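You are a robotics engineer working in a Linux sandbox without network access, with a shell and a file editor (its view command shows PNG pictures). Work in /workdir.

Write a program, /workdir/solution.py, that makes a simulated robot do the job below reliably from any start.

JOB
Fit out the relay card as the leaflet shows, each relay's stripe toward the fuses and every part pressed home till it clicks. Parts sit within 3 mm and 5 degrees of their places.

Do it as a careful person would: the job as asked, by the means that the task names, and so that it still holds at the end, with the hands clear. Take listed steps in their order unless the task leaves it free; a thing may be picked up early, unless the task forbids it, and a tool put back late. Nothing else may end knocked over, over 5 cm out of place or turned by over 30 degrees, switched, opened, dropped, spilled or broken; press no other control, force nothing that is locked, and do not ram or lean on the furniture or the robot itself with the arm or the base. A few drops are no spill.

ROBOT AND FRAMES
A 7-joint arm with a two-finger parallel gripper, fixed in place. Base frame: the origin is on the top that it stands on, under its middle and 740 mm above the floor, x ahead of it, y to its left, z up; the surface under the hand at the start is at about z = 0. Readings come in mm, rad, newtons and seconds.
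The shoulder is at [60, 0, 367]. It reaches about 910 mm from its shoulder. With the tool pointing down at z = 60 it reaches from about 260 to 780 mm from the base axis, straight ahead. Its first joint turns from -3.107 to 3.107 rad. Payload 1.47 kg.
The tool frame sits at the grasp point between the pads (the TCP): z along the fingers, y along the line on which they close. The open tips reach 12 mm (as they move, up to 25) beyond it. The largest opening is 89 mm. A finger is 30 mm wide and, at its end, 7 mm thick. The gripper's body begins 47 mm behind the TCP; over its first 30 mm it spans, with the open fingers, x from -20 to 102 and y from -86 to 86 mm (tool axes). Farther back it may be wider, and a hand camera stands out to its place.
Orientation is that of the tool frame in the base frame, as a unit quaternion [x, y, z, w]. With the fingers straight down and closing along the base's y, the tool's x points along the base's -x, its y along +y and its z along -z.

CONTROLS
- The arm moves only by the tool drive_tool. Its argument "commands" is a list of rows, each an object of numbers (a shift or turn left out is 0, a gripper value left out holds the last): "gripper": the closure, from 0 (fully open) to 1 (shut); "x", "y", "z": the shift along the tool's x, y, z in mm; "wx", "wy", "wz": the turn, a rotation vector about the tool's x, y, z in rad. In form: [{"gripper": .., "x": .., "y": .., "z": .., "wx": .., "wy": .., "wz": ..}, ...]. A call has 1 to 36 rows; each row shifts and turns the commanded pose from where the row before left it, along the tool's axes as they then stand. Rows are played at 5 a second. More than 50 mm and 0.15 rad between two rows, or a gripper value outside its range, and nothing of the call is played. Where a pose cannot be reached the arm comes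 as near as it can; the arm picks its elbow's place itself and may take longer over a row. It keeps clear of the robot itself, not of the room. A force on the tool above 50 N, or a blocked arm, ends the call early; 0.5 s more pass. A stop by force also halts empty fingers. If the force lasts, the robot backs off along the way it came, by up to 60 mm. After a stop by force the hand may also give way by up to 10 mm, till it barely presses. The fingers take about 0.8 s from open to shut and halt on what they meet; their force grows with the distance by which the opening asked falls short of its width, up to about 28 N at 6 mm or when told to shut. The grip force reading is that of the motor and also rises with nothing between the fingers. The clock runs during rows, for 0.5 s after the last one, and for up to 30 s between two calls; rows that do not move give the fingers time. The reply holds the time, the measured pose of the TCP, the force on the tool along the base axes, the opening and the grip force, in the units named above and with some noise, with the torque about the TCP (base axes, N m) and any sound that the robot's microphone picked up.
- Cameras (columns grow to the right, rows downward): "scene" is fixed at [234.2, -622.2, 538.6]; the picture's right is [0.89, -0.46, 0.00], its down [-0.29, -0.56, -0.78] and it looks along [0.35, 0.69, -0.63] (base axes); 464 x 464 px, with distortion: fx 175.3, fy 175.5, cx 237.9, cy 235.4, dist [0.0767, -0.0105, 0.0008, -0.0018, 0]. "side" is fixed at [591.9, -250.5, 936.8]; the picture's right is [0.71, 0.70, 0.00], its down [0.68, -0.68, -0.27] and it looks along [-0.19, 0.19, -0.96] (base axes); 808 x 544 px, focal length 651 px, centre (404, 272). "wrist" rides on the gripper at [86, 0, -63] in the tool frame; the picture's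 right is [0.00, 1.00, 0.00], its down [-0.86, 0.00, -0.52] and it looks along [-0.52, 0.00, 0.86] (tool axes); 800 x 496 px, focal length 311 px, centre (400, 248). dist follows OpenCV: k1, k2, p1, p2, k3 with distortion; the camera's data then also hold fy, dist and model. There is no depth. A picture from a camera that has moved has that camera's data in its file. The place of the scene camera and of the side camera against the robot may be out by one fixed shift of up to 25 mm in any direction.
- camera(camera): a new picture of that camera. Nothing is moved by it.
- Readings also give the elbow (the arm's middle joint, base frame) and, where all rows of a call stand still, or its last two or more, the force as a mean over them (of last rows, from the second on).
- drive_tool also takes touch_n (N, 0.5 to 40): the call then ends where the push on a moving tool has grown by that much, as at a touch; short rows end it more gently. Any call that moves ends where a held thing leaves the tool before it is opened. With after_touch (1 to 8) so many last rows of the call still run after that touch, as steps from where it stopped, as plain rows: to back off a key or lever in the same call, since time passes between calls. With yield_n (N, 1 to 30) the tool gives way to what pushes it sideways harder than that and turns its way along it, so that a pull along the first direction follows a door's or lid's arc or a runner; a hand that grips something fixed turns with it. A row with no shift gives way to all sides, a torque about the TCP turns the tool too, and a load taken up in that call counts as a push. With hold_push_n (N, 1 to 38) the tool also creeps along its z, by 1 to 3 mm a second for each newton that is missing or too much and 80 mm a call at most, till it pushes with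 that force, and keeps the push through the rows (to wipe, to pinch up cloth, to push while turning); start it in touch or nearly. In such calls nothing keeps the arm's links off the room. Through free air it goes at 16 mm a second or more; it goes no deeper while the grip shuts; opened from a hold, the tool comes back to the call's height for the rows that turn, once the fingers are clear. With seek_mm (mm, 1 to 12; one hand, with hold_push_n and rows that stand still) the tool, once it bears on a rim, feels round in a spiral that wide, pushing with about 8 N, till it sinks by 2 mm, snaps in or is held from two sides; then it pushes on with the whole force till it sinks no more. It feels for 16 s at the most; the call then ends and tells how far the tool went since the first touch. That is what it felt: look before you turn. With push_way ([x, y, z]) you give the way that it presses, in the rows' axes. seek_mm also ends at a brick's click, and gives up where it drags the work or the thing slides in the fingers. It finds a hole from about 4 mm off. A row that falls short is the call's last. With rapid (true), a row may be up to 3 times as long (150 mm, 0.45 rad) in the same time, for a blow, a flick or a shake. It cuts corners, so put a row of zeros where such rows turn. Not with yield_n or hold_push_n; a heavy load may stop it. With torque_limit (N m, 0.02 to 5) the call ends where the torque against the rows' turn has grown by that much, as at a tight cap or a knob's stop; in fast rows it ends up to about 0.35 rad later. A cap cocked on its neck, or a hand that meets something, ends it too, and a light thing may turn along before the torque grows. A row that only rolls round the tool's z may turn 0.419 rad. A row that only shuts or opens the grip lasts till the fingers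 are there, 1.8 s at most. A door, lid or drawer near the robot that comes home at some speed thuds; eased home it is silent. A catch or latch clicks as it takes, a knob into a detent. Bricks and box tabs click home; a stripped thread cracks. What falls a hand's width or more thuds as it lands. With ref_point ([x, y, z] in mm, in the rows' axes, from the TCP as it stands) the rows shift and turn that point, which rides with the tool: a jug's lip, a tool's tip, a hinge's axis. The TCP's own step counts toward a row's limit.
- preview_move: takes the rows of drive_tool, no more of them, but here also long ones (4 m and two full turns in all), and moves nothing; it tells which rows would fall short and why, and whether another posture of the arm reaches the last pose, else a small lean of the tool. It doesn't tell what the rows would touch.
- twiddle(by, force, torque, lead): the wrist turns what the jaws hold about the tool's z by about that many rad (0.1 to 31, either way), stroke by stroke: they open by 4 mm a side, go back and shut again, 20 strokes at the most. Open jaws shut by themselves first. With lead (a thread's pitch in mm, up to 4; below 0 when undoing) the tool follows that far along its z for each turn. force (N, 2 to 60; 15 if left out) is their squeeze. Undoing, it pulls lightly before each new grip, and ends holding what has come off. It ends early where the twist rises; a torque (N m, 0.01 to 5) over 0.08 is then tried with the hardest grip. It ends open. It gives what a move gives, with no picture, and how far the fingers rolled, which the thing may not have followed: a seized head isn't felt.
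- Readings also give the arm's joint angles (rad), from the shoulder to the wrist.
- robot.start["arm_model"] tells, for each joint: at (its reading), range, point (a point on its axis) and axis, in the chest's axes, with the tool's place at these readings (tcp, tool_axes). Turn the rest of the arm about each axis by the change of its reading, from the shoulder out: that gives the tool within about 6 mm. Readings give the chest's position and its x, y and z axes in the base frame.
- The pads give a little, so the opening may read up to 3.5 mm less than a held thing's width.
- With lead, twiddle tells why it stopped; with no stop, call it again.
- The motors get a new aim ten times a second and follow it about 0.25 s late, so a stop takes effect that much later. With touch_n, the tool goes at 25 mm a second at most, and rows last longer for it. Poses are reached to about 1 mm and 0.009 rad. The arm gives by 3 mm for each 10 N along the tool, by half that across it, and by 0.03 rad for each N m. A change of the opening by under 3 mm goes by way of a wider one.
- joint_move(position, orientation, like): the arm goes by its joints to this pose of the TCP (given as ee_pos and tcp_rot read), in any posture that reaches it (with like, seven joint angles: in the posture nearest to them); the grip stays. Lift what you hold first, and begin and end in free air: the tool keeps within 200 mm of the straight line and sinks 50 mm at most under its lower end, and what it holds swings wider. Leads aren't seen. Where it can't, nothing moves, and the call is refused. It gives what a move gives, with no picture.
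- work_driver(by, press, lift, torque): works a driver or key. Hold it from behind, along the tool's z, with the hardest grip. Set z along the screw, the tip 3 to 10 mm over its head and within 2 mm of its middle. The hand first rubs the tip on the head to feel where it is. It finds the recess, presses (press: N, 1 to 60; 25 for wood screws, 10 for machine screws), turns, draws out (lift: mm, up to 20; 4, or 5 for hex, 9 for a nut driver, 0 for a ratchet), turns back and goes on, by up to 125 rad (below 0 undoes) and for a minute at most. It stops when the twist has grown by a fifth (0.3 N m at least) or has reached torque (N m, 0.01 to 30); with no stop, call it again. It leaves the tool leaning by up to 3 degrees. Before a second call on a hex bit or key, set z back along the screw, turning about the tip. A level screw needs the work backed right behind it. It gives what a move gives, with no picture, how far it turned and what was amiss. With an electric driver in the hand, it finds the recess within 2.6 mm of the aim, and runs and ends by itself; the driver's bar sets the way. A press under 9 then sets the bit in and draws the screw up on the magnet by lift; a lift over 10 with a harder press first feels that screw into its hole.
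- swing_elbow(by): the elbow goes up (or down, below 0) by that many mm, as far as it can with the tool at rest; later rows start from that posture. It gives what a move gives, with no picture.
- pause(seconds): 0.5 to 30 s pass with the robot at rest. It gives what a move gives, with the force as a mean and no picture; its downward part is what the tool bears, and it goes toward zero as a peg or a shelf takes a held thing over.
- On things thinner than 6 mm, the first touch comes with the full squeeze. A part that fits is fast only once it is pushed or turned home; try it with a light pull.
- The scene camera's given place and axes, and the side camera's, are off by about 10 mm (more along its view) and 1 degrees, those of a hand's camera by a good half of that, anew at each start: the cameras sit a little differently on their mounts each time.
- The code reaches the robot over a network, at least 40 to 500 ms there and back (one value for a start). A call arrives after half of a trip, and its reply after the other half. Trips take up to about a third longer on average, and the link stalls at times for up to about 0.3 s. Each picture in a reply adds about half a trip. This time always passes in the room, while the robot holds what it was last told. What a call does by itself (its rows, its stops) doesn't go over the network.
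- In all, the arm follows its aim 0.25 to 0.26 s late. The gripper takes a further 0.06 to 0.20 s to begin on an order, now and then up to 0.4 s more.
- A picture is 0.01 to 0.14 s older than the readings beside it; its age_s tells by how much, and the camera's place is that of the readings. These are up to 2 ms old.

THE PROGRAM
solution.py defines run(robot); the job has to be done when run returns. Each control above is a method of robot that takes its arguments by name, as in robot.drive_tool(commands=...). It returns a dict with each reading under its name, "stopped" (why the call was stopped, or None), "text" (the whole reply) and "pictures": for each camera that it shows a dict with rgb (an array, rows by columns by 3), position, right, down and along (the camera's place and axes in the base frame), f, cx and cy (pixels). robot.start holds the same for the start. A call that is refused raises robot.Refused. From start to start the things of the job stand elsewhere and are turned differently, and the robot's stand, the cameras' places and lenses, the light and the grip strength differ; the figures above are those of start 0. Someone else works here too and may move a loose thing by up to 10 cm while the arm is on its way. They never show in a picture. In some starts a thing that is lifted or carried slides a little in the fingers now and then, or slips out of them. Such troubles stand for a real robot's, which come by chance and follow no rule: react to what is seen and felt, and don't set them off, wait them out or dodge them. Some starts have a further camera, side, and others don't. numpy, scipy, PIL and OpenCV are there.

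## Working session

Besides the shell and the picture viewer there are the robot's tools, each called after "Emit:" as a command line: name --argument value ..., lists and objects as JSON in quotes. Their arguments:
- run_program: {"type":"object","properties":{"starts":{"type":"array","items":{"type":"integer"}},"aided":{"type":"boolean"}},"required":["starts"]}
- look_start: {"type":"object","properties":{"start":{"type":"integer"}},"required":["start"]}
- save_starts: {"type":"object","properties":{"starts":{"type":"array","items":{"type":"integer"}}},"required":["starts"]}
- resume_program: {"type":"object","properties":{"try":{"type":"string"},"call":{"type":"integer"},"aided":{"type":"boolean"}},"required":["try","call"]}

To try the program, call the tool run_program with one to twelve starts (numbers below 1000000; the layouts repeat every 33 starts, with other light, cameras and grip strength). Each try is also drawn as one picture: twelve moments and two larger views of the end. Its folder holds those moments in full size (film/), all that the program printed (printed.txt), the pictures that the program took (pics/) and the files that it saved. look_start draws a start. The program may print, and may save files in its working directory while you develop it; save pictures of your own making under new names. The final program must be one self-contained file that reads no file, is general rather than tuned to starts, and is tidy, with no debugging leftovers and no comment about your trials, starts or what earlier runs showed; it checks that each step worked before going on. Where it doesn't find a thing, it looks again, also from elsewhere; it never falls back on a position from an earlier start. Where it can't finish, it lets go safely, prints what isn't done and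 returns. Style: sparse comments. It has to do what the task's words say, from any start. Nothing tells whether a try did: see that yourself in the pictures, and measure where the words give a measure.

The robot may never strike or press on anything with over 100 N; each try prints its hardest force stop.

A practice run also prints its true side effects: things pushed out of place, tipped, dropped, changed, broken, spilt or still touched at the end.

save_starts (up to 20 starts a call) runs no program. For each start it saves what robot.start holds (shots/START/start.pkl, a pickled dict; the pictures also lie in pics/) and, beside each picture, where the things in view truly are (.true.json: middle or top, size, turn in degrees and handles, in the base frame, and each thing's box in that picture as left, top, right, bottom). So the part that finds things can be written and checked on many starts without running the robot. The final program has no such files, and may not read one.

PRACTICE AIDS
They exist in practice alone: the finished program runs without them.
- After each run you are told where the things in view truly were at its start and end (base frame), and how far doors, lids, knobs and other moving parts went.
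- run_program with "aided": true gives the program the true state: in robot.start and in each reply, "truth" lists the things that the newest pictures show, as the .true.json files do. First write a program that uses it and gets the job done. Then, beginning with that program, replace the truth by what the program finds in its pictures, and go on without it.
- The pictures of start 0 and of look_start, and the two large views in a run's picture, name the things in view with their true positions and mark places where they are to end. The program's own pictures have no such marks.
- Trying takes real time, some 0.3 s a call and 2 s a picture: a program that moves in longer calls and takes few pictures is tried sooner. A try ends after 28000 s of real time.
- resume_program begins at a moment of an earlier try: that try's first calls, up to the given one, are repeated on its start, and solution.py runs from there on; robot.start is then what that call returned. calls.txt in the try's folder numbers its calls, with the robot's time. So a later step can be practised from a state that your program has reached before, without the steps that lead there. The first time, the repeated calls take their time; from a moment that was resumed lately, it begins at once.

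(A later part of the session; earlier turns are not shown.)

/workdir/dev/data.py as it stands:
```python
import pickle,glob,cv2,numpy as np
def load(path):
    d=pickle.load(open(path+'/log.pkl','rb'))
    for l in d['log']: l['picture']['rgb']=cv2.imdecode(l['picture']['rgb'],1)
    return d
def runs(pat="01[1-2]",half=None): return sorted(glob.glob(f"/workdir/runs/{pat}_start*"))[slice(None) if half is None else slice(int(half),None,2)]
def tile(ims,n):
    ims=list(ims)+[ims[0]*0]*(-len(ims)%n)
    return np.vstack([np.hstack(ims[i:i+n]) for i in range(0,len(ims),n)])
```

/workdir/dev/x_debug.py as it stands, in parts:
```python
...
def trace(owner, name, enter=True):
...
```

```bash
cd /workdir/runs; grep REFUSED 013_*/trace.txt | cut -c1-330 | sort | uniq -c | sort -rn | head -8; sed -n 1,175p 013_start0/trace.txt | cut -c1-170
```

```text
     48 013_start0/trace.txt:  REFUSED joint_move it found no way there; nothing moved
     36 013_start2/trace.txt:  REFUSED joint_move it found no way there; nothing moved
     18 013_start2/trace.txt:   REFUSED joint_move it found no way there; nothing moved
     12 013_start0/trace.txt:   REFUSED joint_move it found no way there; nothing moved
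 orient 
  find_board [V-1] -> [T[420. -36.   0.] r[  0.   0. -45.] 0.72] 1s
  snap V0 call 3
  find_board [V0] -> [T[426. -42.   0.] r[  0.   0. -45.] 0.76] 1s
  snap V1 call 6
  snap V2 call 9
  snap V3 call 12
  snap V4 call 16
  snap V5 call 20
  rate 0.74 0.74 0.74 0.74
  rate 0.73 0.73 0.73 0.73
  rate 0.84 0.84 0.84 0.84
  rate 0.67 0.67 0.67 0.67
  rate 0.62 0.62 0.62 0.62
  agreement <<run_path>.Shape object at 0x7ff269c1e8 T[428.5 -38.4   0.2] r[ -0.   0. -45.] V1 .. -> 0.75 0s
  agreement <<run_path>.Shape object at 0x7ff269c1e8 T[428.5 -38.4   0.2] r[ -0.   0. -45.] V2 .. -> 0.79 0s
  agreement <<run_path>.Shape object at 0x7ff269c1e8 T[428.5 -38.4   0.2] r[ -0.   0. -45.] V3 .. -> 0.92 0s
  agreement <<run_path>.Shape object at 0x7ff269c1e8 T[428.5 -38.4   0.2] r[ -0.   0. -45.] V4 .. -> 0.68 0s
  agreement <<run_path>.Shape object at 0x7ff269c1e8 T[428.5 -38.4   0.2] r[ -0.   0. -45.] V5 .. -> 0.70 0s
 survey 
  snap V6 call 25
  snap V7 call 29
  snap V8 call 33
  snap V9 call 36
  snap V10 call 39
  snap V11 call 42
  find_leaflet T[428.5 -38.4   0.2] r[ -0.   0. -45.] [V6 V7 V8 V9 V10 V11] -> [T[569.9 103.7   0.2] r[-29.1  12.  -43.7] 0.22] 15s
  hunt  [V6 V7 V8 V9 V10 V11]
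   search  orange [482.3  77.6  28.2] [V6 V8 V9] .. 4 -> [T[483.9  73.7  32.1] r[   0.7    2.  -175. ] 1.37 0.75] 3s
   search  orange [482.3  49.3  52.2] [V8 V6 V9] .. 4 -> [T[480.7  70.6  38. ] r[   0.8    3.  -176.2] 0.81 0.30] 6s
   search  blue [437.1 105.9  28.2] [V8 V7 V9] .. 4 -> [T[439.3 111.1  32.1] r[ -0.5  -1.6 143.9] 1.26 0.71] 4s
   search  blue [445.6 131.3   6.2] [V7 V8 V9] .. 4 -> [T[434.9 119.7  19.6] r[  1.5  -2.5 142.5] -0.08 0.00] 6s
   search  red [567.1  -7.3  16.2] [V8 V10 V9] .. 4 -> [T[568.4  -6.   13.2] r[ 112.8   26.4 -110.2] 1.52 0.85] 1s
   search  red [558.6 -32.8  52.2] [V8 V10 V9] .. 4 -> [T[565.  -15.   28.1] r[-40.6  58.7 128.4] 0.20 0.03] 1s
   search  yellow [649.1 -55.5  16.2] [V8 V11 V10] .. 4 -> [T[648.7 -57.4  14.1] r[-95.2  46.   95.5] 1.59 0.81] 1s
   search  yellow [623.7 -63.9  40.2] [V8 V11 V10] .. 4 -> [T[644.5 -62.2  25.8] r[ -21.  -133.8   49.8] 0.51 0.36] 2s
   search  green [ 564.1 -293.    16.2] [V10 V11 V9] .. 4 -> [T[ 561.5 -291.    13.6] r[ 4.1 89.7 -2.1] 1.44 0.63] 2s
   search  green [ 564.1 -293.    16.2] [V10 V11 V9] .. 4 -> [T[ 562.  -293.6   15.9] r[  7.4 147.8 -10.5] -0.18 0.00] 2s
   search  green [ 516.1 -233.6   16.2] [V10 V8 V11] .. 4 -> [T[ 516.2 -236.5   19.1] r[173.2   8.5 -18. ] 0.43 0.03] 2s
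   search  green [ 516.1 -233.6   16.2] [V10 V8 V11] .. 4 -> [T[ 515.4 -239.    26.3] r[ 0.5 -1.5  6.5] 0.66 0.61] 2s
   search  green [ 524.6 -259.     6.2] [V10 V8 V11] .. 4 -> [T[ 515.2 -243.6   18. ] r[-168.2  -12.1    4.3] -0.03 0.00] 2s
   search  green [ 524.6 -259.     6.2] [V10 V8 V11] .. 4 -> [T[ 515.9 -244.2   26.2] r[ 0.4 -1.4  6.4] 0.35 0.31] 3s
   search  white [270.2  52.2  40.2] [V6 V9 V7] .. 4 -> [T[270.1  49.7  32. ] r[  0.1   0.4 -30.1] 1.44 0.76] 4s
   search  grey [270.2  52.2  40.2] [V6 V9 V7] .. 4 -> [T[270.5  53.1  39.9] r[-51.3  94.9  44.1] 0.58 0.57] 2s
   search  white [ 677.3 -219.5   28.2] [V11 V10 V9] .. 4 -> [T[ 690.  -219.5   26.3] r[177.5   7.1  26.2] 0.30 0.07] 6s
   search  grey [ 677.3 -219.5   28.2] [V11 V10 V9] .. 4 -> [T[ 680.6 -220.4   26.3] r[   2.4    0.7 -174.6] 0.84 0.39] 2s
   search  white [142.9  83.4   6.2] [V6 V9 V7] .. 4 -> [T[147.7  67.3  11.4] r[-73.2 124.7  99.5] -0.16 0.00] 6s
   search  grey [142.9  83.4   6.2] [V6 V9 V7] .. 4 -> [T[149.5  74.6  10. ] r[157.8  68.5  15.8] 0.52 0.40] 2s
   search  white [417.4 244.5   6.2] [V7 V6 V9] .. 4 -> [T[420.4 244.3  18.1] r[131.1 -66.7  33.9] 0.13 0.09] 6s
   search  grey [417.4 244.5   6.2] [V7 V6 V9] .. 4 -> [T[420.8 236.2   4.5] r[-147.3  -69.1  -24.7] -0.21 0.00] 2s
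 attempt  orange relay
  locate  orange relay
   snap V12 call 45
   snap V13 call 48
   snap V14 call 52
    agreement <<run_path>.Shape object at 0x7ff269c1e8 T[428.3 -38.5   0.2] r[ -0.   0. -45.] V12 .. -> 0.65 0s
    agreement <<run_path>.Shape object at 0x7ff269c1e8 T[428.3 -38.5   0.2] r[ -0.   0. -45.] V13 .. -> 0.75 0s
    agreement <<run_path>.Shape object at 0x7ff269c1e8 T[428.3 -38.5   0.2] r[ -0.   0. -45.] V14 .. -> 0.67 0s
   follow_card  [V12 V13 V14] orange relay -> True 0s
   search  orange [483.9  73.7  32.1] [V12 V13 V14] .. -> [T[483.6  73.5  32.1] r[   0.4    1.4 -174.9] 1.28 0.69] 5s
   search  blue [439.3 111.1  32.1] [V12 V13 V14] .. -> [T[439.  110.9  32. ] r[ -0.6  -1.  144.4] 1.33 0.73] 4s
  =locate -> [V12 V13 V14] 55s
  plan  orange relay True -> Plan c0.8 w28 g42 tilt0 at[ 0.   0.  21.2] way[ 0. -0.  1.] 4s
  pick  orange relay Plan c0.8 w28 g42 tilt0 at[ 0.   0.  21.2] way[ 0. -0.  1.]
   still_there  orange relay
    snap V15 call 57
    rate -0.91
   =still_there -> False 2s
   !! pick Trouble('it has moved')
  !! attempt Trouble('it has moved')
 attempt  orange relay
  locate  orange relay
   snap V16 call 62
   snap V17 call 65
   snap V18 call 69
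    agreement <<run_path>.Shape object at 0x7ff269c1e8 T[428.5 -38.4   0.2] r[ -0.   0. -45.] V16 .. -> 0.75 0s
    agreement <<run_path>.Shape object at 0x7ff269c1e8 T[428.5 -38.4   0.2] r[ -0.   0. -45.] V17 .. -> 0.71 0s
    agreement <<run_path>.Shape object at 0x7ff269c1e8 T[428.5 -38.4   0.2] r[ -0.   0. -45.] V18 .. -> 0.72 0s
   follow_card  [V16 V17 V18] orange relay -> True 0s
   search  orange [483.6  73.5  32.1] [V16 V17 V18] .. -> [T[504.2  65.8  40.1] r[-89.8  23.  112.7] -0.79 0.00] 7s
   search  blue [439.  110.9  32. ] [V16 V17 V18] .. -> [T[439.2 111.1  32.4] r[ -0.4  -1.1 144. ] 1.38 0.78] 4s
   hunt  [V16 V17 V18]
    search  orange [527.6  49.3  16.2] [V17 V16 V18] .. 4 -> [T[528.2  49.5  32.4] r[ -0.7  -1.1 172.1] 1.25 0.62] 4s
    search  orange [547.4  29.4  16.2] [V17 V16 V18] .. 4 -> [T[530.4  45.3  22.7] r[ 78.6 -80.3 -66.6] 0.05 0.00] 6s
   snap V19 call 72
   snap V20 call 76
   snap V21 call 80
   search  orange [528.2  49.5  32.4] [V19 V20 V21] .. -> [T[528.1  49.4  32.3] r[ -0.6  -1.5 172.4] 1.25 0.59] 5s
   search  red [568.4  -6.   13.2] [V19 V20 V21] .. -> [T[568.3  -6.4  13.9] r[ 112.    28.2 -111. ] 1.76 0.87] 2s
  =locate -> [V19 V20 V21] 95s
  plan  orange relay True -> Plan c0.8 w28 g42 tilt0 at[ 0.   0.  19.1] way[-0. -0.  1.] 3s
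  pick  orange relay Plan c0.8 w28 g42 tilt0 at[ 0.   0.  19.1] way[-0. -0.  1.]
   still_there  orange relay
    snap V22 call 85
    rate 1.12
   =still_there -> True 2s
   #86 drive n6 4 [528.8  48.5  79.4] F [-0.7 -0.8  0.7] g 42.2 0.1  
   #87 drive n7 4 [527.4  48.8  55.5] F [ 0.1 -0.5  0. ] g 42.2 0.1  
   #88 drive n2  [528.   49.2  55. ] F [ 0.3 -0.3 -0.7] g 42.2 0.1  
   #89 drive n3 4 [528.2  48.8  51.1] F [-0.1 -0.3  0.4] g 42.2 0.0  
   #90 drive n2  [527.4  49.4  51. ] F [-1.1  0.5 -0.6] g 42.2 0.0  
   #91 drive n2  [527.2  49.4  52.1] F [0.  0.  0.4] g 42.2 0.1  
   #92 drive n2  [529.1  48.5  51.8] F [-0.1 -0.4  0.1] g 42.2 0.1  
   #93 drive n2  [528.4  50.1  52. ] F [ 0.9  0.  -0.3] g 42.2 0.1  
   #94 drive n5  [528.4  49.9  52. ] F [-0.3  0.2  0.4] g 28.3 27.9  
   #95 drive n10 12 [527.2  47.7 100.9] F [ 0.4  0.  -0.1] g 28.3 28.2  
  insert  orange relay
   snap V23 call 99
    rate 1.21 1.28 1.30 1.26 1.28
   in_hand  orange relay T[-0.1  0.  19.6] r[  0. 180.   0.] V23 -> T[-1.6 -0.  21.1] r[   0.1 -179.1    0.2] 5s
    agreement <<run_path>.Shape object at 0x7ff269c1e8 T[428.6 -38.6   0.2] r[ -0.    0.  -44.9] V23 .. -> 0.83 0s
   follow_card  [V23] -> True 0s
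   #100 drive n6  [402.4  30.1  99.7] F [-0.4  0.2 -0.6] g 28.1 27.9  
   snap V24 call 101
    rate 1.30 1.31 1.29 1.28 1.22
   in_hand  orange relay T[-1.6 -0.  21.1] r[   0.1 -179.1    0.2] V24 -> T[-1.6 -0.  21.1] r[   0.2 -179.3    0.4] 5s
    agreement <<run_path>.Shape object at 0x7ff269c1e8 T[428.7 -38.6   0.2] r[ -0.   0. -45.] V24 .. -> 0.79 0s
   follow_card  [V24] -> True 0s
   #102 drive n4 8 [402.7  29.9  89.3] F [-0.1 -0.8 -0.4] g 28.1 27.9  
   #103 drive n2  [402.8  29.9  87.6] F [-0.1 -0.2 -0.3] g 28.1 28.1  
   #104 drive n2  [401.8  30.6  87.7] F [ 0.8 -0.8 -0.9] g 28.1 27.9  
   #105 drive n2  [402.8  29.7  86.3] F [ 0.3  0.4 -0.4] g 28.1 28.0  
   #106 drive n2  [403.   29.5  87.5] F [ 0.5 -0.5  0.1] g 28.1 28.5  
   #107 drive n2  [402.3  29.9  87.4] F [-0.3 -0.2  0.3] g 28.1 28.4  
   #108 drive n14 9 [403.2  29.5  79.4] F [ 0.2 -0.5  0.1] g 28.1 27.8 stopped in row 12: the force on the tool changed by as much as was ask 
   drive_home  orange relay 75.31
    #109 drive n12 17.9 [403.2  29.6  74.3] F [-0.3 -3.5 11.3] g 28.1 27.9  snap
    let_go  37.00
     #110 drive n2  [403.1  29.6  74.2] F [ 3.5 -1.9 -3.7] g 28.1 27.7  
     #111 drive n5  [403.1  29.6  74.2] F [-0.1 -1.2 -0.3] g 37.0 0.1  
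  inspect  orange relay
   snap V25 call 117
   snap V26 call 120
    agreement <<run_path>.Shape object at 0x7ff269c1e8 T[428.4 -38.4   0.2] r[ -0.    0.  -44.9] V25 .. -> 0.86 0s
    agreement <<run_path>.Shape object at 0x7ff269c1e8 T[428.4 -38.4   0.2] r[ -0.    0.  -44.9] V26 .. -> 0.74 0s
   follow_card  [V25 V26] -> True 0s
   misfit  orange relay -> 0.62 0s
   rate 1.10
  =inspect -> True 18s
 =attempt -> True 223s
 attempt  blue relay
  locate  blue relay
   snap V27 call 124
   snap V28 call 128
   snap V29 call 131
   search  blue [439.2 111.1  32.4] [V27 V28 V29] .. -> [T[439.2 111.1  32.5] r[ -0.3  -1.5 144.6] 1.17 0.56] 5s
  =locate -> [V27 V28 V29] 27s
  plan  blue relay True -> Plan c0.3 w28 g42 tilt0 at[ 0.   0.  19.1] way[-0. -0.  1.] 3s
  pick  blue relay Plan c0.3 w28 g42 tilt0 at[ 0.   0.  19.1] way[-0. -0.  1.]
   still_there  blue relay
    snap V30 call 137
    rate 1.36
   =still_there -> True 2s
   #138 drive n6 4 [438.9 110.2  79.6] F [ 1.   0.4 -0.1] g 41.7 0.0  
   #139 drive n7 4 [439.3 111.1  54.7] F [-0.4  0.5  0. ] g 41.7 0.0  
   #140 drive n2  [438.9 110.1  56. ] F [-0.1  0.7  0.6] g 41.7 0.0  
   #141 drive n2  [438.4 110.7  55.7] F [-0.4  0.5  0.9] g 41.7 0.0  
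   #142 drive n2  [440.3 110.8  56. ] F [ 0.5 -0.5 -1. ] g 41.7 0.1  
   #143 drive n2  [438.8 110.   56.1] F [0.5 0.4 0. ] g 41.7 0.1  
   #144 drive n3 4 [438.1 111.4  51.2] F [ 0.6 -0.5  0.5] g 41.7 0.1  
   #145 drive n2  [439.2 110.   51.1] F [ 0.6  0.2 -0.5] g 41.7 0.0  
   #146 drive n2  [439.1 110.2  52. ] F [-0.3 -1.   0. ] g 41.7 0.1  
   #147 drive n2  [438.7 111.8  51.1] F [ 0.7  0.1 -0.3] g 41.7 0.0  
   #148 drive n2  [439.  110.6  52.1] F [-0.3 -0.2  0.1] g 41.7 0.1  
   #149 drive n5  [439.  110.6  52.1] F [0.2 1.1 0.2] g 28.1 27.9  
   #150 drive n10 12 [437.  108.4 102.2] F [-0.5 -0.1  0. ] g 28.1 27.9  
  insert  blue relay
   snap V31 call 154
    rate 1.02 1.09 1.12 1.08 1.04
   in_hand  blue relay T[ 0.1  0.  19.6] r[180.   0.   0.] V31 -> T[-1.3 -0.  21.2] r[-179.8    0.2   -0.2] 4s
    agreement <<run_path>.Shape object at 0x7ff269c1e8 T[428.3 -38.3   0.2] r[ -0.    0.  -44.9] V31 .. -> 0.86 0s
   follow_card  [V31] -> True 0s
   #155 drive n6  [449.8 -17.3  99.2] F [-0.7 -0.5  0.1] g 28.1 27.9  
   snap V32 call 156
    rate 1.17 1.16 1.16 1.16 1.10
```

```bash
cd /workdir/runs; grep -v 'agreement\|  rate' 013_start0/trace.txt | awk '/attempt  white/{c++} c==1' | cut -c1-150 | head -60; cat > ../dev/t.py <<'E'
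exec(open('/workdir/dev/lib.py').read())
for r in ('013_start0','013_start2'):
    d=pickle.load(open(r+'/log.pkl','rb'))
    T=open(r+'/trace.txt').read()
    for l in d['log']:
        if l['f']=='joint_move': 
            e=np.abs(np.array(l['args']['like'])-l['out']['joint angles']).max()
            if e>.15: print(r,l['n'],np.array(l['args']['like']),np.array(l['out']['joint angles']))
    print([ (l['n'],l['f'],l['out']['joint angles'],l['out']['ee_pos']) for l in d['log'] if 'n' in l][-4:])
E
python3 ../dev/t.py
```

```text
 attempt  white relay
  locate  white relay
   snap V36 call 188
   snap V37 call 192
   snap V38 call 197
   search  white [270.1  49.7  32. ] [V36 V37 V38] .. -> [T[270.5  49.7  32.4] r[ -0.3   0.1 -30.2] 1.60 0.98] 4s
  =locate -> [V36 V37 V38] 33s
  plan  white relay True -> Plan c1.7 w28 g42 tilt0 at[ 0.   0.  19.1] way[ 0. -0.  1.] 3s
  pick  white relay Plan c1.7 w28 g42 tilt0 at[ 0.   0.  19.1] way[ 0. -0.  1.]
   still_there  white relay
    snap V39 call 203
   =still_there -> True 2s
   #204 drive n6 4 [270.9  49.6  79.3] F [0.3 0.2 1. ] g 42.5 0.1  
   #205 drive n7 4 [270.7  49.6  54.7] F [0.2 0.  0.8] g 42.5 0.2  
   #206 drive n2  [270.5  49.8  55.7] F [ 0.  -0.5  0. ] g 42.5 0.0  
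   #207 drive n3 4 [270.4  49.8  52.7] F [ 0.2  0.6 -0.8] g 42.5 0.1  
   #208 drive n2  [270.   49.9  51.7] F [0.1 0.4 0. ] g 42.5 0.0  
   #209 drive n2  [270.2  49.8  50.9] F [ 0.  -0.2 -0.4] g 42.5 0.1  
   #210 drive n2  [271.1  50.2  51.5] F [-0.9 -0.4  0.2] g 42.5 0.0  
   #211 drive n2  [269.9  49.   51.5] F [0.2 0.4 0.6] g 42.5 0.0  
   #212 drive n5  [270.   48.8  51.4] F [0.2 0.5 0.1] g 28.3 28.1  
   #213 drive n10 12 [269.9  48.3 101.6] F [-0.5 -0.8 -0.9] g 28.3 28.3  
  insert  white relay
   REFUSED joint_move it found no way there; nothing moved
   !! insert Unreachable('the arm cannot swing there')
  !! attempt Unreachable('the arm cannot swing there')
 set_down 
  REFUSED joint_move it found no way there; nothing moved
  REFUSED joint_move it found no way there; nothing moved
  REFUSED joint_move it found no way there; nothing moved
  REFUSED joint_move it found no way there; nothing moved
  #215 drive n26 3 [270.1  47.8  51.3] F [-0.5  0.8  2.8] g 28.3 27.8 stopped in row 26: the force on the tool changed by as much as was ask 
  let_go  40.30
   #216 drive n5  [270.4  47.5  51.2] F [ 0.2 -0.1 -0.4] g 40.8 0.1  
   #217 drive n5  [271.6  48.2  97. ] F [ 0.2 -0.1  0.1] g 40.8 0.1  
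013_start0 239 [ 0.5   0.02 -0.02  2.7   2.82 -0.38 -1.85] [ 0.31  0.02  0.17  2.71  2.81 -0.38 -1.83]
013_start0 318 [ 0.49  0.03 -0.01  2.7   2.82 -0.38 -1.83] [ 0.31  0.02  0.18  2.7   2.8  -0.38 -1.81]
013_start0 359 [ 0.45  0.03  0.03  2.69  2.83 -0.38 -1.84] [ 0.26  0.03  0.24  2.7   2.8  -0.38 -1.8 ]
013_start0 474 [-0.02  0.03  0.03  2.69 -2.83 -0.38  1.81] [ 0.14  0.03 -0.15  2.7  -2.8  -0.38  1.77]
013_start0 503 [ 0.51 -0.02  0.    2.68 -0.23  0.9  -2.07] [ 0.34 -0.02  0.18  2.68 -0.23  0.9  -2.08]
013_start0 546 [ 0.25  0.05  0.04  2.63 -1.54  0.33 -0.18] [ 0.45  0.05 -0.17  2.63 -1.53  0.32 -0.18]
013_start0 577 [ 0.7  -0.02  0.01  2.7  -0.4   0.97 -2.29] [ 0.48 -0.02  0.24  2.7  -0.4   0.97 -2.29]
[(643, 'drive_tool', [0.754, 0.454, -0.333, 2.452, 2.529, 0.155, -2.522], [421.0, 100.4, 51.4]), (644, 'drive_tool', [0.754, 0.454, -0.333, 2.452, 2.529, 0.155, -2.522], [421.0, 100.4, 51.4]), (645, 'drive_tool', [0.681, 0.293, -0.234, 2.489, 2.384, 0.023, -2.398], [421.0, 103.1, 95.1]), (646, 'drive_tool', [0.365, 0.148, 0.148, 2.574, 1.983, -0.096, -1.977], [421.3, 104.8, 132.5])]
013_start2 187 [ 0.11  0.07 -0.26  2.62 -1.21  0.21 -0.47] [-0.04  0.07 -0.11  2.62 -1.22  0.22 -0.46]
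013_start2 253 [-0.08  0.04 -0.01  2.6   0.22  0.92  1.32] [ 0.07  0.05 -0.16  2.6   0.23  0.92  1.31]
013_start2 405 [ 0.06  0.09 -0.27  2.61 -1.18  0.23 -0.37] [-0.1   0.09 -0.1   2.61 -1.2   0.24 -0.35]
013_start2 528 [ 1.25  0.01  0.01  2.65 -0.28  0.86 -2.09] [ 0.98  0.02  0.28  2.64 -0.29  0.86 -2.09]
013_start2 533 [ 1.11  0.05  0.13  2.63  1.28  0.24 -1.99] [ 0.92  0.04  0.33  2.63  1.28  0.23 -1.99]
013_start2 534 [ 1.26  0.09 -0.02  2.61  2.84 -0.38 -1.88] [ 1.11  0.09  0.14  2.62  2.8  -0.38 -1.83]
013_start2 557 [ 1.02  0.09  0.14  2.59  1.36  0.26 -2.07] [ 0.85  0.09  0.32  2.59  1.32  0.25 -2.04]
013_start2 567 [ 1.15  0.03  0.01  2.64 -0.16  0.8   0.4 ] [ 0.96  0.04  0.2   2.64 -0.16  0.8   0.4 ]
013_start2 572 [ 1.06  0.05  0.13  2.62  1.35  0.22 -0.76] [ 0.9   0.05  0.29  2.62  1.35  0.21 -0.77]
013_start2 822 [ 0.1   0.24  0.09  2.38  0.02  0.54 -0.84] [ 0.02  0.3   0.08  2.28  0.01  0.58 -0.53]
[(1213, 'drive_tool', [0.909, 1.115, -0.031, 2.3, 1.26, -1.08, 0.316], [461.3, 100.2, 36.4]), (1214, 'drive_tool', [0.908, 1.115, -0.033, 2.302, 1.257, -1.08, 0.318], [462.0, 99.6, 36.3]), (1215, 'drive_tool', [0.909, 0.955, -0.031, 2.403, 1.288, -1.066, 0.251], [461.3, 99.4, 81.8]), (1216, 'drive_tool', [0.915, 0.78, -0.028, 2.478, 1.346, -1.045, 0.138], [461.3, 100.4, 129.9])]
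```

```bash
cd /workdir/runs; grep -v 'agreement\|search\|snap V' 013_start2/trace.txt | awk '/attempt  blue/{c++} c>=1' | cut -c1-150 | uniq | grep -v 'drive n2  ' | head -230
```

```text
 attempt  blue relay
  locate  blue relay
  =locate -> [V32 V33 V34] 31s
  plan  blue relay True -> Plan c1.6 w28 g42 tilt8 at[ 0.   0.  21.9] way[-0. -0.  1.] 3s
  pick  blue relay Plan c1.6 w28 g42 tilt8 at[ 0.   0.  21.9] way[-0. -0.  1.]
   still_there  blue relay
    rate 1.33
   =still_there -> True 2s
   #191 drive n6 4 [293.4  26.6  81.1] F [ 0.3 -0.6  0.3] g 41.8 0.1  
   #192 drive n7 4 [294.5  26.4  56.6] F [-0.2  0.8 -0.6] g 41.8 0.0  
   #197 drive n3 4 [295.7  26.8  53.3] F [-0.8 -0.8  0. ] g 41.8 0.0  
   #202 drive n5  [294.1  26.3  53.3] F [ 0.4 -0.8 -0.4] g 28.1 27.8  
   #203 drive n10 12 [293.7  27.6 101.7] F [-0.3 -0.3 -1.1] g 28.1 27.3  
  insert  blue relay
   REFUSED joint_move it found no way there; nothing moved
   !! insert Unreachable('the arm cannot swing there')
  !! attempt Unreachable('the arm cannot swing there')
 set_down 
  REFUSED joint_move it found no way there; nothing moved
  #205 drive n26 3 [293.7  27.3  53.1] F [ 0.4 -0.8  1.5] g 28.1 28.4 stopped in row 26: the force on the tool changed by as much as was ask 
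  let_go  40.10
   #206 drive n5  [293.7  27.3  53.1] F [ 0.2  0.  -0.7] g 40.1 0.1  
   #207 drive n5  [291.9  28.1  97.8] F [-0.3 -0.3 -0.3] g 40.1 0.0  
 attempt  blue relay
  locate  blue relay
  =locate -> [V36 V37 V38] 33s
  plan  blue relay True -> Plan c1.6 w28 g42 tilt8 at[ 0.   0.  21.9] way[-0. -0.  1.] 4s
  pick  blue relay Plan c1.6 w28 g42 tilt8 at[ 0.   0.  21.9] way[-0. -0.  1.]
   still_there  blue relay
    rate 1.34
   =still_there -> True 2s
   #229 drive n6 4 [292.6  27.4  81.6] F [0.2 0.6 0.3] g 42.4 0.1  
   #230 drive n7 4 [293.8  28.   57.9] F [ 0.4 -0.4 -0.5] g 42.4 0.0  
   #235 drive n3 4 [294.2  27.4  54.2] F [-0.3 -0.5 -0.1] g 42.4 0.0  
   #239 drive n5  [294.1  27.9  53.7] F [-0.6  0.1  1.6] g 28.3 27.4  
   #240 drive n10 12 [291.7  28.2 103.7] F [-0.1 -1.1 -0.6] g 28.3 27.8  
  insert  blue relay
   REFUSED joint_move it found no way there; nothing moved
   !! insert Unreachable('the arm cannot swing there')
  !! attempt Unreachable('the arm cannot swing there')
 set_down 
  REFUSED joint_move it found no way there; nothing moved
  #242 drive n26 3 [292.5  27.7  53.7] F [-0.6 -0.4  1.8] g 27.9 27.8 stopped in row 26: the force on the tool changed by as much as was ask 
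  let_go  39.90
   #243 drive n5  [292.5  27.7  53.7] F [-0.4  0.3  0. ] g 39.8 0.1  
   #244 drive n5  [290.9  26.6  98.9] F [ 0.  -0.6 -0.2] g 39.8 0.0  
 attempt  blue relay
  locate  blue relay
  =locate -> [V40 V41 V42] 29s
  plan  blue relay True -> Plan c1.5 w28 g42 tilt8 at[ 0.   0.  21.9] way[-0. -0.  1.] 3s
  pick  blue relay Plan c1.5 w28 g42 tilt8 at[ 0.   0.  21.9] way[-0. -0.  1.]
   still_there  blue relay
    rate 1.37
   =still_there -> True 2s
   #266 drive n6 4 [292.3  27.7  81. ] F [0.3 0.5 0.7] g 41.7 0.1  
   #267 drive n7 4 [292.2  27.4  56.6] F [-0.2 -0.5 -0.3] g 41.7 0.1  
   #272 drive n3 4 [292.2  27.5  53.1] F [ 0.2  0.6 -0.2] g 41.7 0.0  
   #274 drive n5  [292.5  26.9  53.2] F [-1.   0.7  0.6] g 28.0 28.4  
   #275 drive n10 12 [291.9  26.5 102.8] F [ 1.1 -0.1 -0.1] g 28.0 28.2  
  insert  blue relay
   REFUSED joint_move it found no way there; nothing moved
   !! insert Unreachable('the arm cannot swing there')
  !! attempt Unreachable('the arm cannot swing there')
 set_down 
  REFUSED joint_move it found no way there; nothing moved
  #277 drive n26 3 [291.9  25.8  53.3] F [0.7 0.6 1.7] g 28.0 27.9 stopped in row 26: the force on the tool changed by as much as was ask 
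  let_go  40.00
   #278 drive n5  [291.9  25.8  53.2] F [ 0.5 -0.7 -0.2] g 39.9 0.1  
   #279 drive n5  [290.9  25.2  98.2] F [-0.1 -0.4  0.5] g 39.9 0.1  
 attempt  blue relay
  locate  blue relay
  =locate -> [V44 V45 V46] 28s
  plan  blue relay True -> Plan c1.5 w28 g42 tilt8 at[ 0.   0.  21.9] way[-0. -0.  1.] 4s
  pick  blue relay Plan c1.5 w28 g42 tilt8 at[ 0.   0.  21.9] way[-0. -0.  1.]
   still_there  blue relay
    rate 1.36
   =still_there -> True 2s
   #301 drive n6 4 [292.   26.1  81.9] F [-0.4 -0.3  0.1] g 42.1 0.1  
   #302 drive n7 4 [292.5  26.4  56.7] F [-0.2  0.3  0.2] g 42.1 0.1  
   #307 drive n3 4 [292.5  26.   54.7] F [ 0.  -0.4  0.2] g 42.1 0.1  
   #309 drive n5  [292.3  26.6  53.1] F [-0.1  0.   0. ] g 27.9 28.7  
   #310 drive n10 12 [291.9  26.3 103.3] F [ 0.3 -0.2  0.3] g 27.9 27.3  
  insert  blue relay
   REFUSED joint_move it found no way there; nothing moved
   !! insert Unreachable('the arm cannot swing there')
  !! attempt Unreachable('the arm cannot swing there')
 set_down 
  REFUSED joint_move it found no way there; nothing moved
  #312 drive n26 3 [290.6  24.8  53. ] F [-0.5 -0.8 -0.2] g 27.9 27.7 stopped in row 26: the force on the tool changed by as much as was ask 
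  let_go  39.90
   #313 drive n5  [290.6  24.8  53. ] F [-0.5  1.   0. ] g 40.0 0.1  
   #314 drive n5  [290.3  25.5  98.4] F [1.  0.1 1.1] g 40.0 0.1  
 attempt  blue relay
  locate  blue relay
  =locate -> [V48 V49 V50] 33s
  plan  blue relay True -> Plan c1.6 w28 g42 tilt8 at[ 0.   0.  21.9] way[-0. -0.  1.] 3s
  pick  blue relay Plan c1.6 w28 g42 tilt8 at[ 0.   0.  21.9] way[-0. -0.  1.]
   still_there  blue relay
    rate 1.34
   =still_there -> True 2s
   #336 drive n6 4 [290.2  23.8  82.5] F [-0.3 -0.1  0.7] g 42.6 0.2  
   #339 drive n7 4 [289.2  24.7  57.2] F [ 0.2  0.1 -1.5] g 42.6 0.0  
   #341 drive n3 4 [290.5  24.   53.3] F [-0.3 -0.8 -0.2] g 42.6 0.1  
   #344 drive n5  [291.1  24.   54.1] F [ 0.2 -0.7  1.7] g 27.8 28.4  
   #345 drive n10 12 [290.2  25.3 104.1] F [-0.6  0.4 -0.7] g 27.8 28.2  
  insert  blue relay
   REFUSED joint_move it found no way there; nothing moved
   !! insert Unreachable('the arm cannot swing there')
  !! attempt Unreachable('the arm cannot swing there')
 set_down 
  REFUSED joint_move it found no way there; nothing moved
  #347 drive n26 3 [290.1  24.7  54. ] F [ 0.6 -0.5  0.8] g 27.8 27.8 stopped in row 26: the force on the tool changed by as much as was ask 
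  let_go  39.80
   #348 drive n5  [290.1  24.7  54. ] F [-0.8  0.4 -0.3] g 39.9 0.0  
 attempt  blue relay
  locate  blue relay
  =locate -> [V52 V53 V54] 28s
  plan  blue relay True -> Plan c1.6 w28 g42 tilt8 at[ 0.   0.  21.9] way[-0. -0.  1.] 3s
  pick  blue relay Plan c1.6 w28 g42 tilt8 at[ 0.   0.  21.9] way[-0. -0.  1.]
   still_there  blue relay
    rate 1.37
   =still_there -> True 2s
   #373 drive n6 4 [289.2  25.6  81.3] F [0.3 0.1 0.5] g 41.7 0.1  
   #374 drive n7 4 [290.9  25.1  56.8] F [-0.1  0.   0. ] g 41.7 0.1  
   #379 drive n3 4 [290.3  25.3  54.9] F [-0.1 -0.7 -0.5] g 41.7 0.2  
   #382 drive n5  [290.  25.  54.] F [ 0.2 -0.1  0.4] g 28.0 28.1  
   #383 drive n10 12 [288.8  25.4 103.8] F [-0.3 -0.1 -1. ] g 28.0 28.2  
  insert  blue relay
   REFUSED joint_move it found no way there; nothing moved
   !! insert Unreachable('the arm cannot swing there')
  !! attempt Unreachable('the arm cannot swing there')
 set_down 
  REFUSED joint_move it found no way there; nothing moved
  #385 drive n26 3 [287.7  24.6  54.3] F [0.  0.1 1.8] g 28.0 27.9 stopped in row 26: the force on the tool changed by as much as was ask 
  let_go  40.00
   #386 drive n5  [289.1  24.3  54.3] F [ 0.6 -0.9 -0.4] g 39.8 0.0  
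   #387 drive n5  [285.2  25.1  98.9] F [0.1 0.3 0.4] g 39.8 0.0  
 attempt  blue relay
  locate  blue relay
  =locate -> [V56 V57 V58] 24s
  plan  blue relay True -> Plan c1.5 w28 g42 tilt8 at[ 0.   0.  21.9] way[-0. -0.  1.] 3s
  pick  blue relay Plan c1.5 w28 g42 tilt8 at[ 0.   0.  21.9] way[-0. -0.  1.]
   still_there  blue relay
    rate 1.35
   =still_there -> True 2s
   #409 drive n6 4 [289.2  24.7  81.9] F [ 0.4 -0.3 -0.8] g 41.9 0.1  
   #410 drive n7 4 [289.2  24.7  56.6] F [1.  0.1 0.5] g 41.9 0.1  
   #414 drive n3 4 [289.3  24.8  53.7] F [ 0.3  1.4 -0.2] g 41.9 0.0  
   #415 drive n5  [289.1  24.8  54.4] F [ 0.   0.5 -0.1] g 28.2 27.9  
   #416 drive n10 12 [286.7  25.3 102.9] F [-1.  -0.7  0.7] g 0.3 20.9  
  insert  blue relay
    rate -0.16 0.41 0.33 0.29 0.32
   in_hand  blue relay T[ 0.2  0.  22.1] r[  -0.  -172.5   -0. ] V60 -> T[-2.9  0.  18.8] r[ -0.  161.5   0.1] 4s
   follow_card  [V60] -> True 0s
   #423 drive n6  [486.9 -55.1  96.4] F [0.8 0.5 0.1] g 0.3 22.3  
    rate -0.15 -0.03 0.03 0.00 0.00
   in_hand  blue relay T[-2.9  0.  18.8] r[ -0.  161.5   0.1] V61 -> None 4s
   !! insert Trouble('it sits badly in the fingers')
  !! attempt Trouble('it sits badly in the fingers')
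 attempt  blue relay
  locate  blue relay
   follow_card  [V62 V63 V64] blue relay -> True 0s
   hunt  [V62 V63 V64]
  =locate -> [V65 V66 V67] 75s
  plan  blue relay True -> Plan c7.2 w28 g42 tilt45 at[-8.   0.  32.4] way[-0. -0.  1.] 1s
  pick  blue relay Plan c7.2 w28 g42 tilt45 at[-8.   0.  32.4] way[-0. -0.  1.]
   still_there  blue relay
    rate 1.26
   =still_there -> True 2s
   #457 drive n6 4 [344.1   9.2  79.5] F [ 0.9 -0.3 -0.6] g 41.8 0.0  
   #458 drive n7 4 [344.1   8.9  55.9] F [-0.5  0.7 -1.5] g 41.8 0.1  
   #463 drive n3 4 [344.6   9.1  51.9] F [ 0.9 -0.6  0.6] g 41.8 0.1  
   #468 drive n5  [343.7   8.8  51.5] F [ 0.7 -0.3  0.2] g 27.9 27.7  
   #469 drive n10 12 [344.    8.8 100. ] F [ 0.6 -0.1 -0.2] g 27.9 28.2  
  insert  blue relay
    rate 0.94 1.16 1.10 1.08 1.06
   in_hand  blue relay T[-8.2  0.  32.4] r[-100.8 -100.8   41.8] V69 -> T[-9.5 -0.1 35.9] r[-96.8 -96.6  46.2] 4s
   follow_card  [V69] -> True 0s
   #474 drive n7  [508.9 -26.8  93. ] F [ 0.5 -0.2 -0.3] g 27.9 28.2  
    rate 1.10 1.09 1.11 1.09 1.03
   in_hand  blue relay T[-9.5 -0.1 35.9] r[-96.8 -96.6  46.2] V70 -> T[-9.5 -0.1 35.9] r[-96.8 -96.5  46.1] 4s
   follow_card  [V70] -> True 0s
   #476 drive n4 8 [508.8 -28.   82.8] F [-0.3  0.5  0.2] g 27.9 27.4  
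   #480 drive n14 9 [509.3 -28.7  75.4] F [-1.6 -0.1  1.2] g 27.9 27.6 stopped in row 10: the force on the tool changed by as much as was ask 
   drive_home  blue relay 68.94
    #481 drive n14 16.8 [509.4 -28.7  73.6] F [-2.5 -0.2  2.1] g 27.9 27.8 stopped in row 11: the force on the tool changed by as much as was ask 
    #482 drive n15 23.9 [509.8 -28.3  73.2] F [-2.4 -1.   1.5] g 27.9 27.7 stopped in row 12: the force on the tool changed by as much as was ask 
    let_go  37.00
     #483 drive n5  [509.7 -28.3  73.2] F [-0.1 -0.4 -0.4] g 37.0 0.0  
  inspect  blue relay
   follow_card  [V71 V72] -> True 0s
   misfit  blue relay -> 2.95 0s
  =inspect -> False 14s
 =attempt -> False 177s
 attempt  blue relay
  locate  blue relay
   follow_card  [V73 V74 V75] blue relay -> True 0s
  =locate -> [V73 V74 V75] 21s
  press  blue relay
   #508 drive n32 32 [482.8 -54.4  91.7] F [-1.5  0.1  3.1] g 0.1 21.7 stopped in row 32: the force on the tool changed by as much as was ask snap
  inspect  blue relay
   follow_card  [V76 V77] -> True 0s
   misfit  blue relay -> 1.02 0s
   rate 1.48
  =inspect -> True 15s
 =attempt -> True 56s
 attempt  white relay
  locate  white relay
   hunt  [V78 V79 V80]
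     rate 0.77 0.84 1.02 1.00 0.94 0.64 0.94 0.76 0.97 1.00 0.60 0.89 1.00 0.80 0.74 0.97 0.96 0.81 0.86 0.97 0.99 0.80 1.01 0.69 0.76 0.95 0.63 0.88 
     rate 1.24 1.07 1.21 1.13 1.23 1.14 0.83 1.20 1.11 1.04 1.10 1.03 1.21 1.10 1.11 1.17 0.97 1.22 1.20 1.09 1.00 1.10 1.13 0.99 1.17 1.05 1.17 1.18 
     rate 1.24 1.07 0.96 1.14 1.19 1.15 1.22 1.17 1.10 1.00 1.04 1.20 1.22 1.08 1.12 1.10 1.17 1.17 1.14 1.03 1.12 1.17 1.16 1.21 1.18 1.10 1.14 1.12 
     rate 1.24 0.96 1.23 0.99 1.05 1.22 1.15 1.15 1.04 1.24 1.00 1.20 1.22 1.21 1.16 1.14 1.20 1.17 1.16 1.21 1.19 1.15 1.22 1.21 1.25 1.18 1.19 1.07 
     rate 1.24 1.06 1.24 1.20 1.06 1.22 1.23 1.19 1.06 1.21 1.05 1.16 1.22 1.23 1.15 1.19 1.16 1.18 1.21 1.12 1.20 1.20 1.20 1.20 1.25 1.14 1.17 1.25 
     rate 1.24 1.15 1.22 1.17 1.24 1.23 1.21 1.20 1.23 1.24 1.06 1.20 1.23 1.20 1.22 1.23 1.22 1.22 1.22 1.15 1.22 1.23 1.23 1.22 1.26 1.17 1.20 1.26 
     rate 1.24 1.23 1.23 1.22 1.24 1.24 1.21 1.21 1.23 1.23 1.21 1.04 1.23 1.23 1.21 1.20 1.23 1.21 1.22 1.23 1.22 1.22 1.21 1.23 1.26 1.22 1.24 1.24 
     rate 0.70 0.86 0.97 1.05 0.94 0.65 0.94 0.80 0.98 0.98 0.60 0.91 0.97 0.82 0.77 0.96 1.00 0.83 0.83 0.99 1.02 0.86 1.02 0.75 0.78 0.93 0.59 0.85 
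     rate 1.24 1.22 1.21 1.13 1.18 1.27 0.98 1.19 1.10 1.16 1.02 1.01 1.21 0.94 1.04 1.11 1.14 1.05 1.15 1.12 1.01 1.00 1.18 1.13 1.20 0.93 1.20 0.88 
     rate 1.27 1.27 1.16 1.13 1.17 1.30 1.28 1.24 1.22 1.12 1.13 1.14 1.21 1.01 1.02 1.13 1.16 1.17 1.17 1.05 1.11 1.07 0.98 1.19 1.20 1.17 1.20 1.14 
     rate 1.30 1.17 1.28 1.20 1.21 1.24 1.24 1.27 1.19 1.30 1.24 1.23 1.21 1.17 1.11 1.02 1.18 1.18 1.19 1.15 1.16 0.99 1.19 1.18 1.21 0.90 1.17 1.12 
     rate 1.30 1.25 1.30 1.23 1.14 1.19 1.29 1.29 1.27 1.26 1.28 1.24 1.21 1.08 1.10 1.18 1.08 1.10 1.19 1.11 1.21 1.07 1.18 1.17 1.22 1.11 0.92 1.21 
     rate 1.30 1.23 1.27 1.26 1.30 1.30 1.20 1.24 1.28 1.27 1.29 1.24 1.21 1.13 1.24 1.20 1.08 1.23 1.20 1.15 1.19 1.21 1.23 1.20 1.22 1.19 1.22 1.19 
     rate 1.30 1.28 1.27 1.28 1.29 1.28 1.27 1.28 1.26 1.28 1.29 1.26 1.24 1.23 1.17 1.03 1.20 1.06 1.18 1.21 1.23 1.24 1.23 1.17 1.24 0.97 1.10 1.18 
     rate 0.87 0.71 0.99 0.86 0.68 0.83 1.22 0.72 0.83 1.04 0.70 0.94 1.08 0.80 0.72 1.04 0.86 0.67 0.98 1.45 0.86 0.95 0.85 0.88 0.42 0.78 0.81 0.94 
     rate 1.45 1.48 1.38 1.26 1.30 1.36 1.28 1.43 1.28 1.28 1.09 1.04 1.40 1.23 1.27 1.23 1.04 1.30 1.37 1.16 1.18 1.11 1.18 1.12 1.39 1.31 1.39 1.33 
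     rate 1.48 1.36 1.42 1.37 1.41 1.44 1.45 1.36 1.28 1.28 1.39 1.31 1.40 1.28 1.20 1.27 1.11 1.31 1.42 1.00 1.24 1.28 1.26 1.36 1.43 1.37 1.39 1.26 
     rate 1.48 1.40 1.41 1.30 1.33 1.49 1.33 1.42 1.25 1.48 1.33 1.49 1.42 1.41 1.35 1.21 1.40 1.25 1.33 1.40 1.43 1.41 1.27 1.43 1.43 1.22 1.28 1.13 
     rate 1.49 1.35 1.45 1.44 1.39 1.36 1.47 1.42 1.36 1.49 1.32 1.32 1.43 1.29 1.42 1.40 1.29 1.26 1.23 1.30 1.43 1.33 1.38 1.41 1.43 1.09 1.13 1.28 
     rate 1.49 1.46 1.45 1.40 1.49 1.50 1.32 1.39 1.45 1.45 1.31 1.45 1.43 1.43 1.26 1.30 1.29 1.43 1.45 1.33 1.29 1.28 1.44 1.40 1.43 1.41 1.24 1.41 
     rate 1.50 1.36 1.36 1.36 1.33 1.44 1.51 1.42 1.38 1.44 1.42 1.37 1.45 1.32 1.31 1.30 1.43 1.29 1.30 1.43 1.41 1.44 1.43 1.41 1.44 1.37 1.43 1.31 
```

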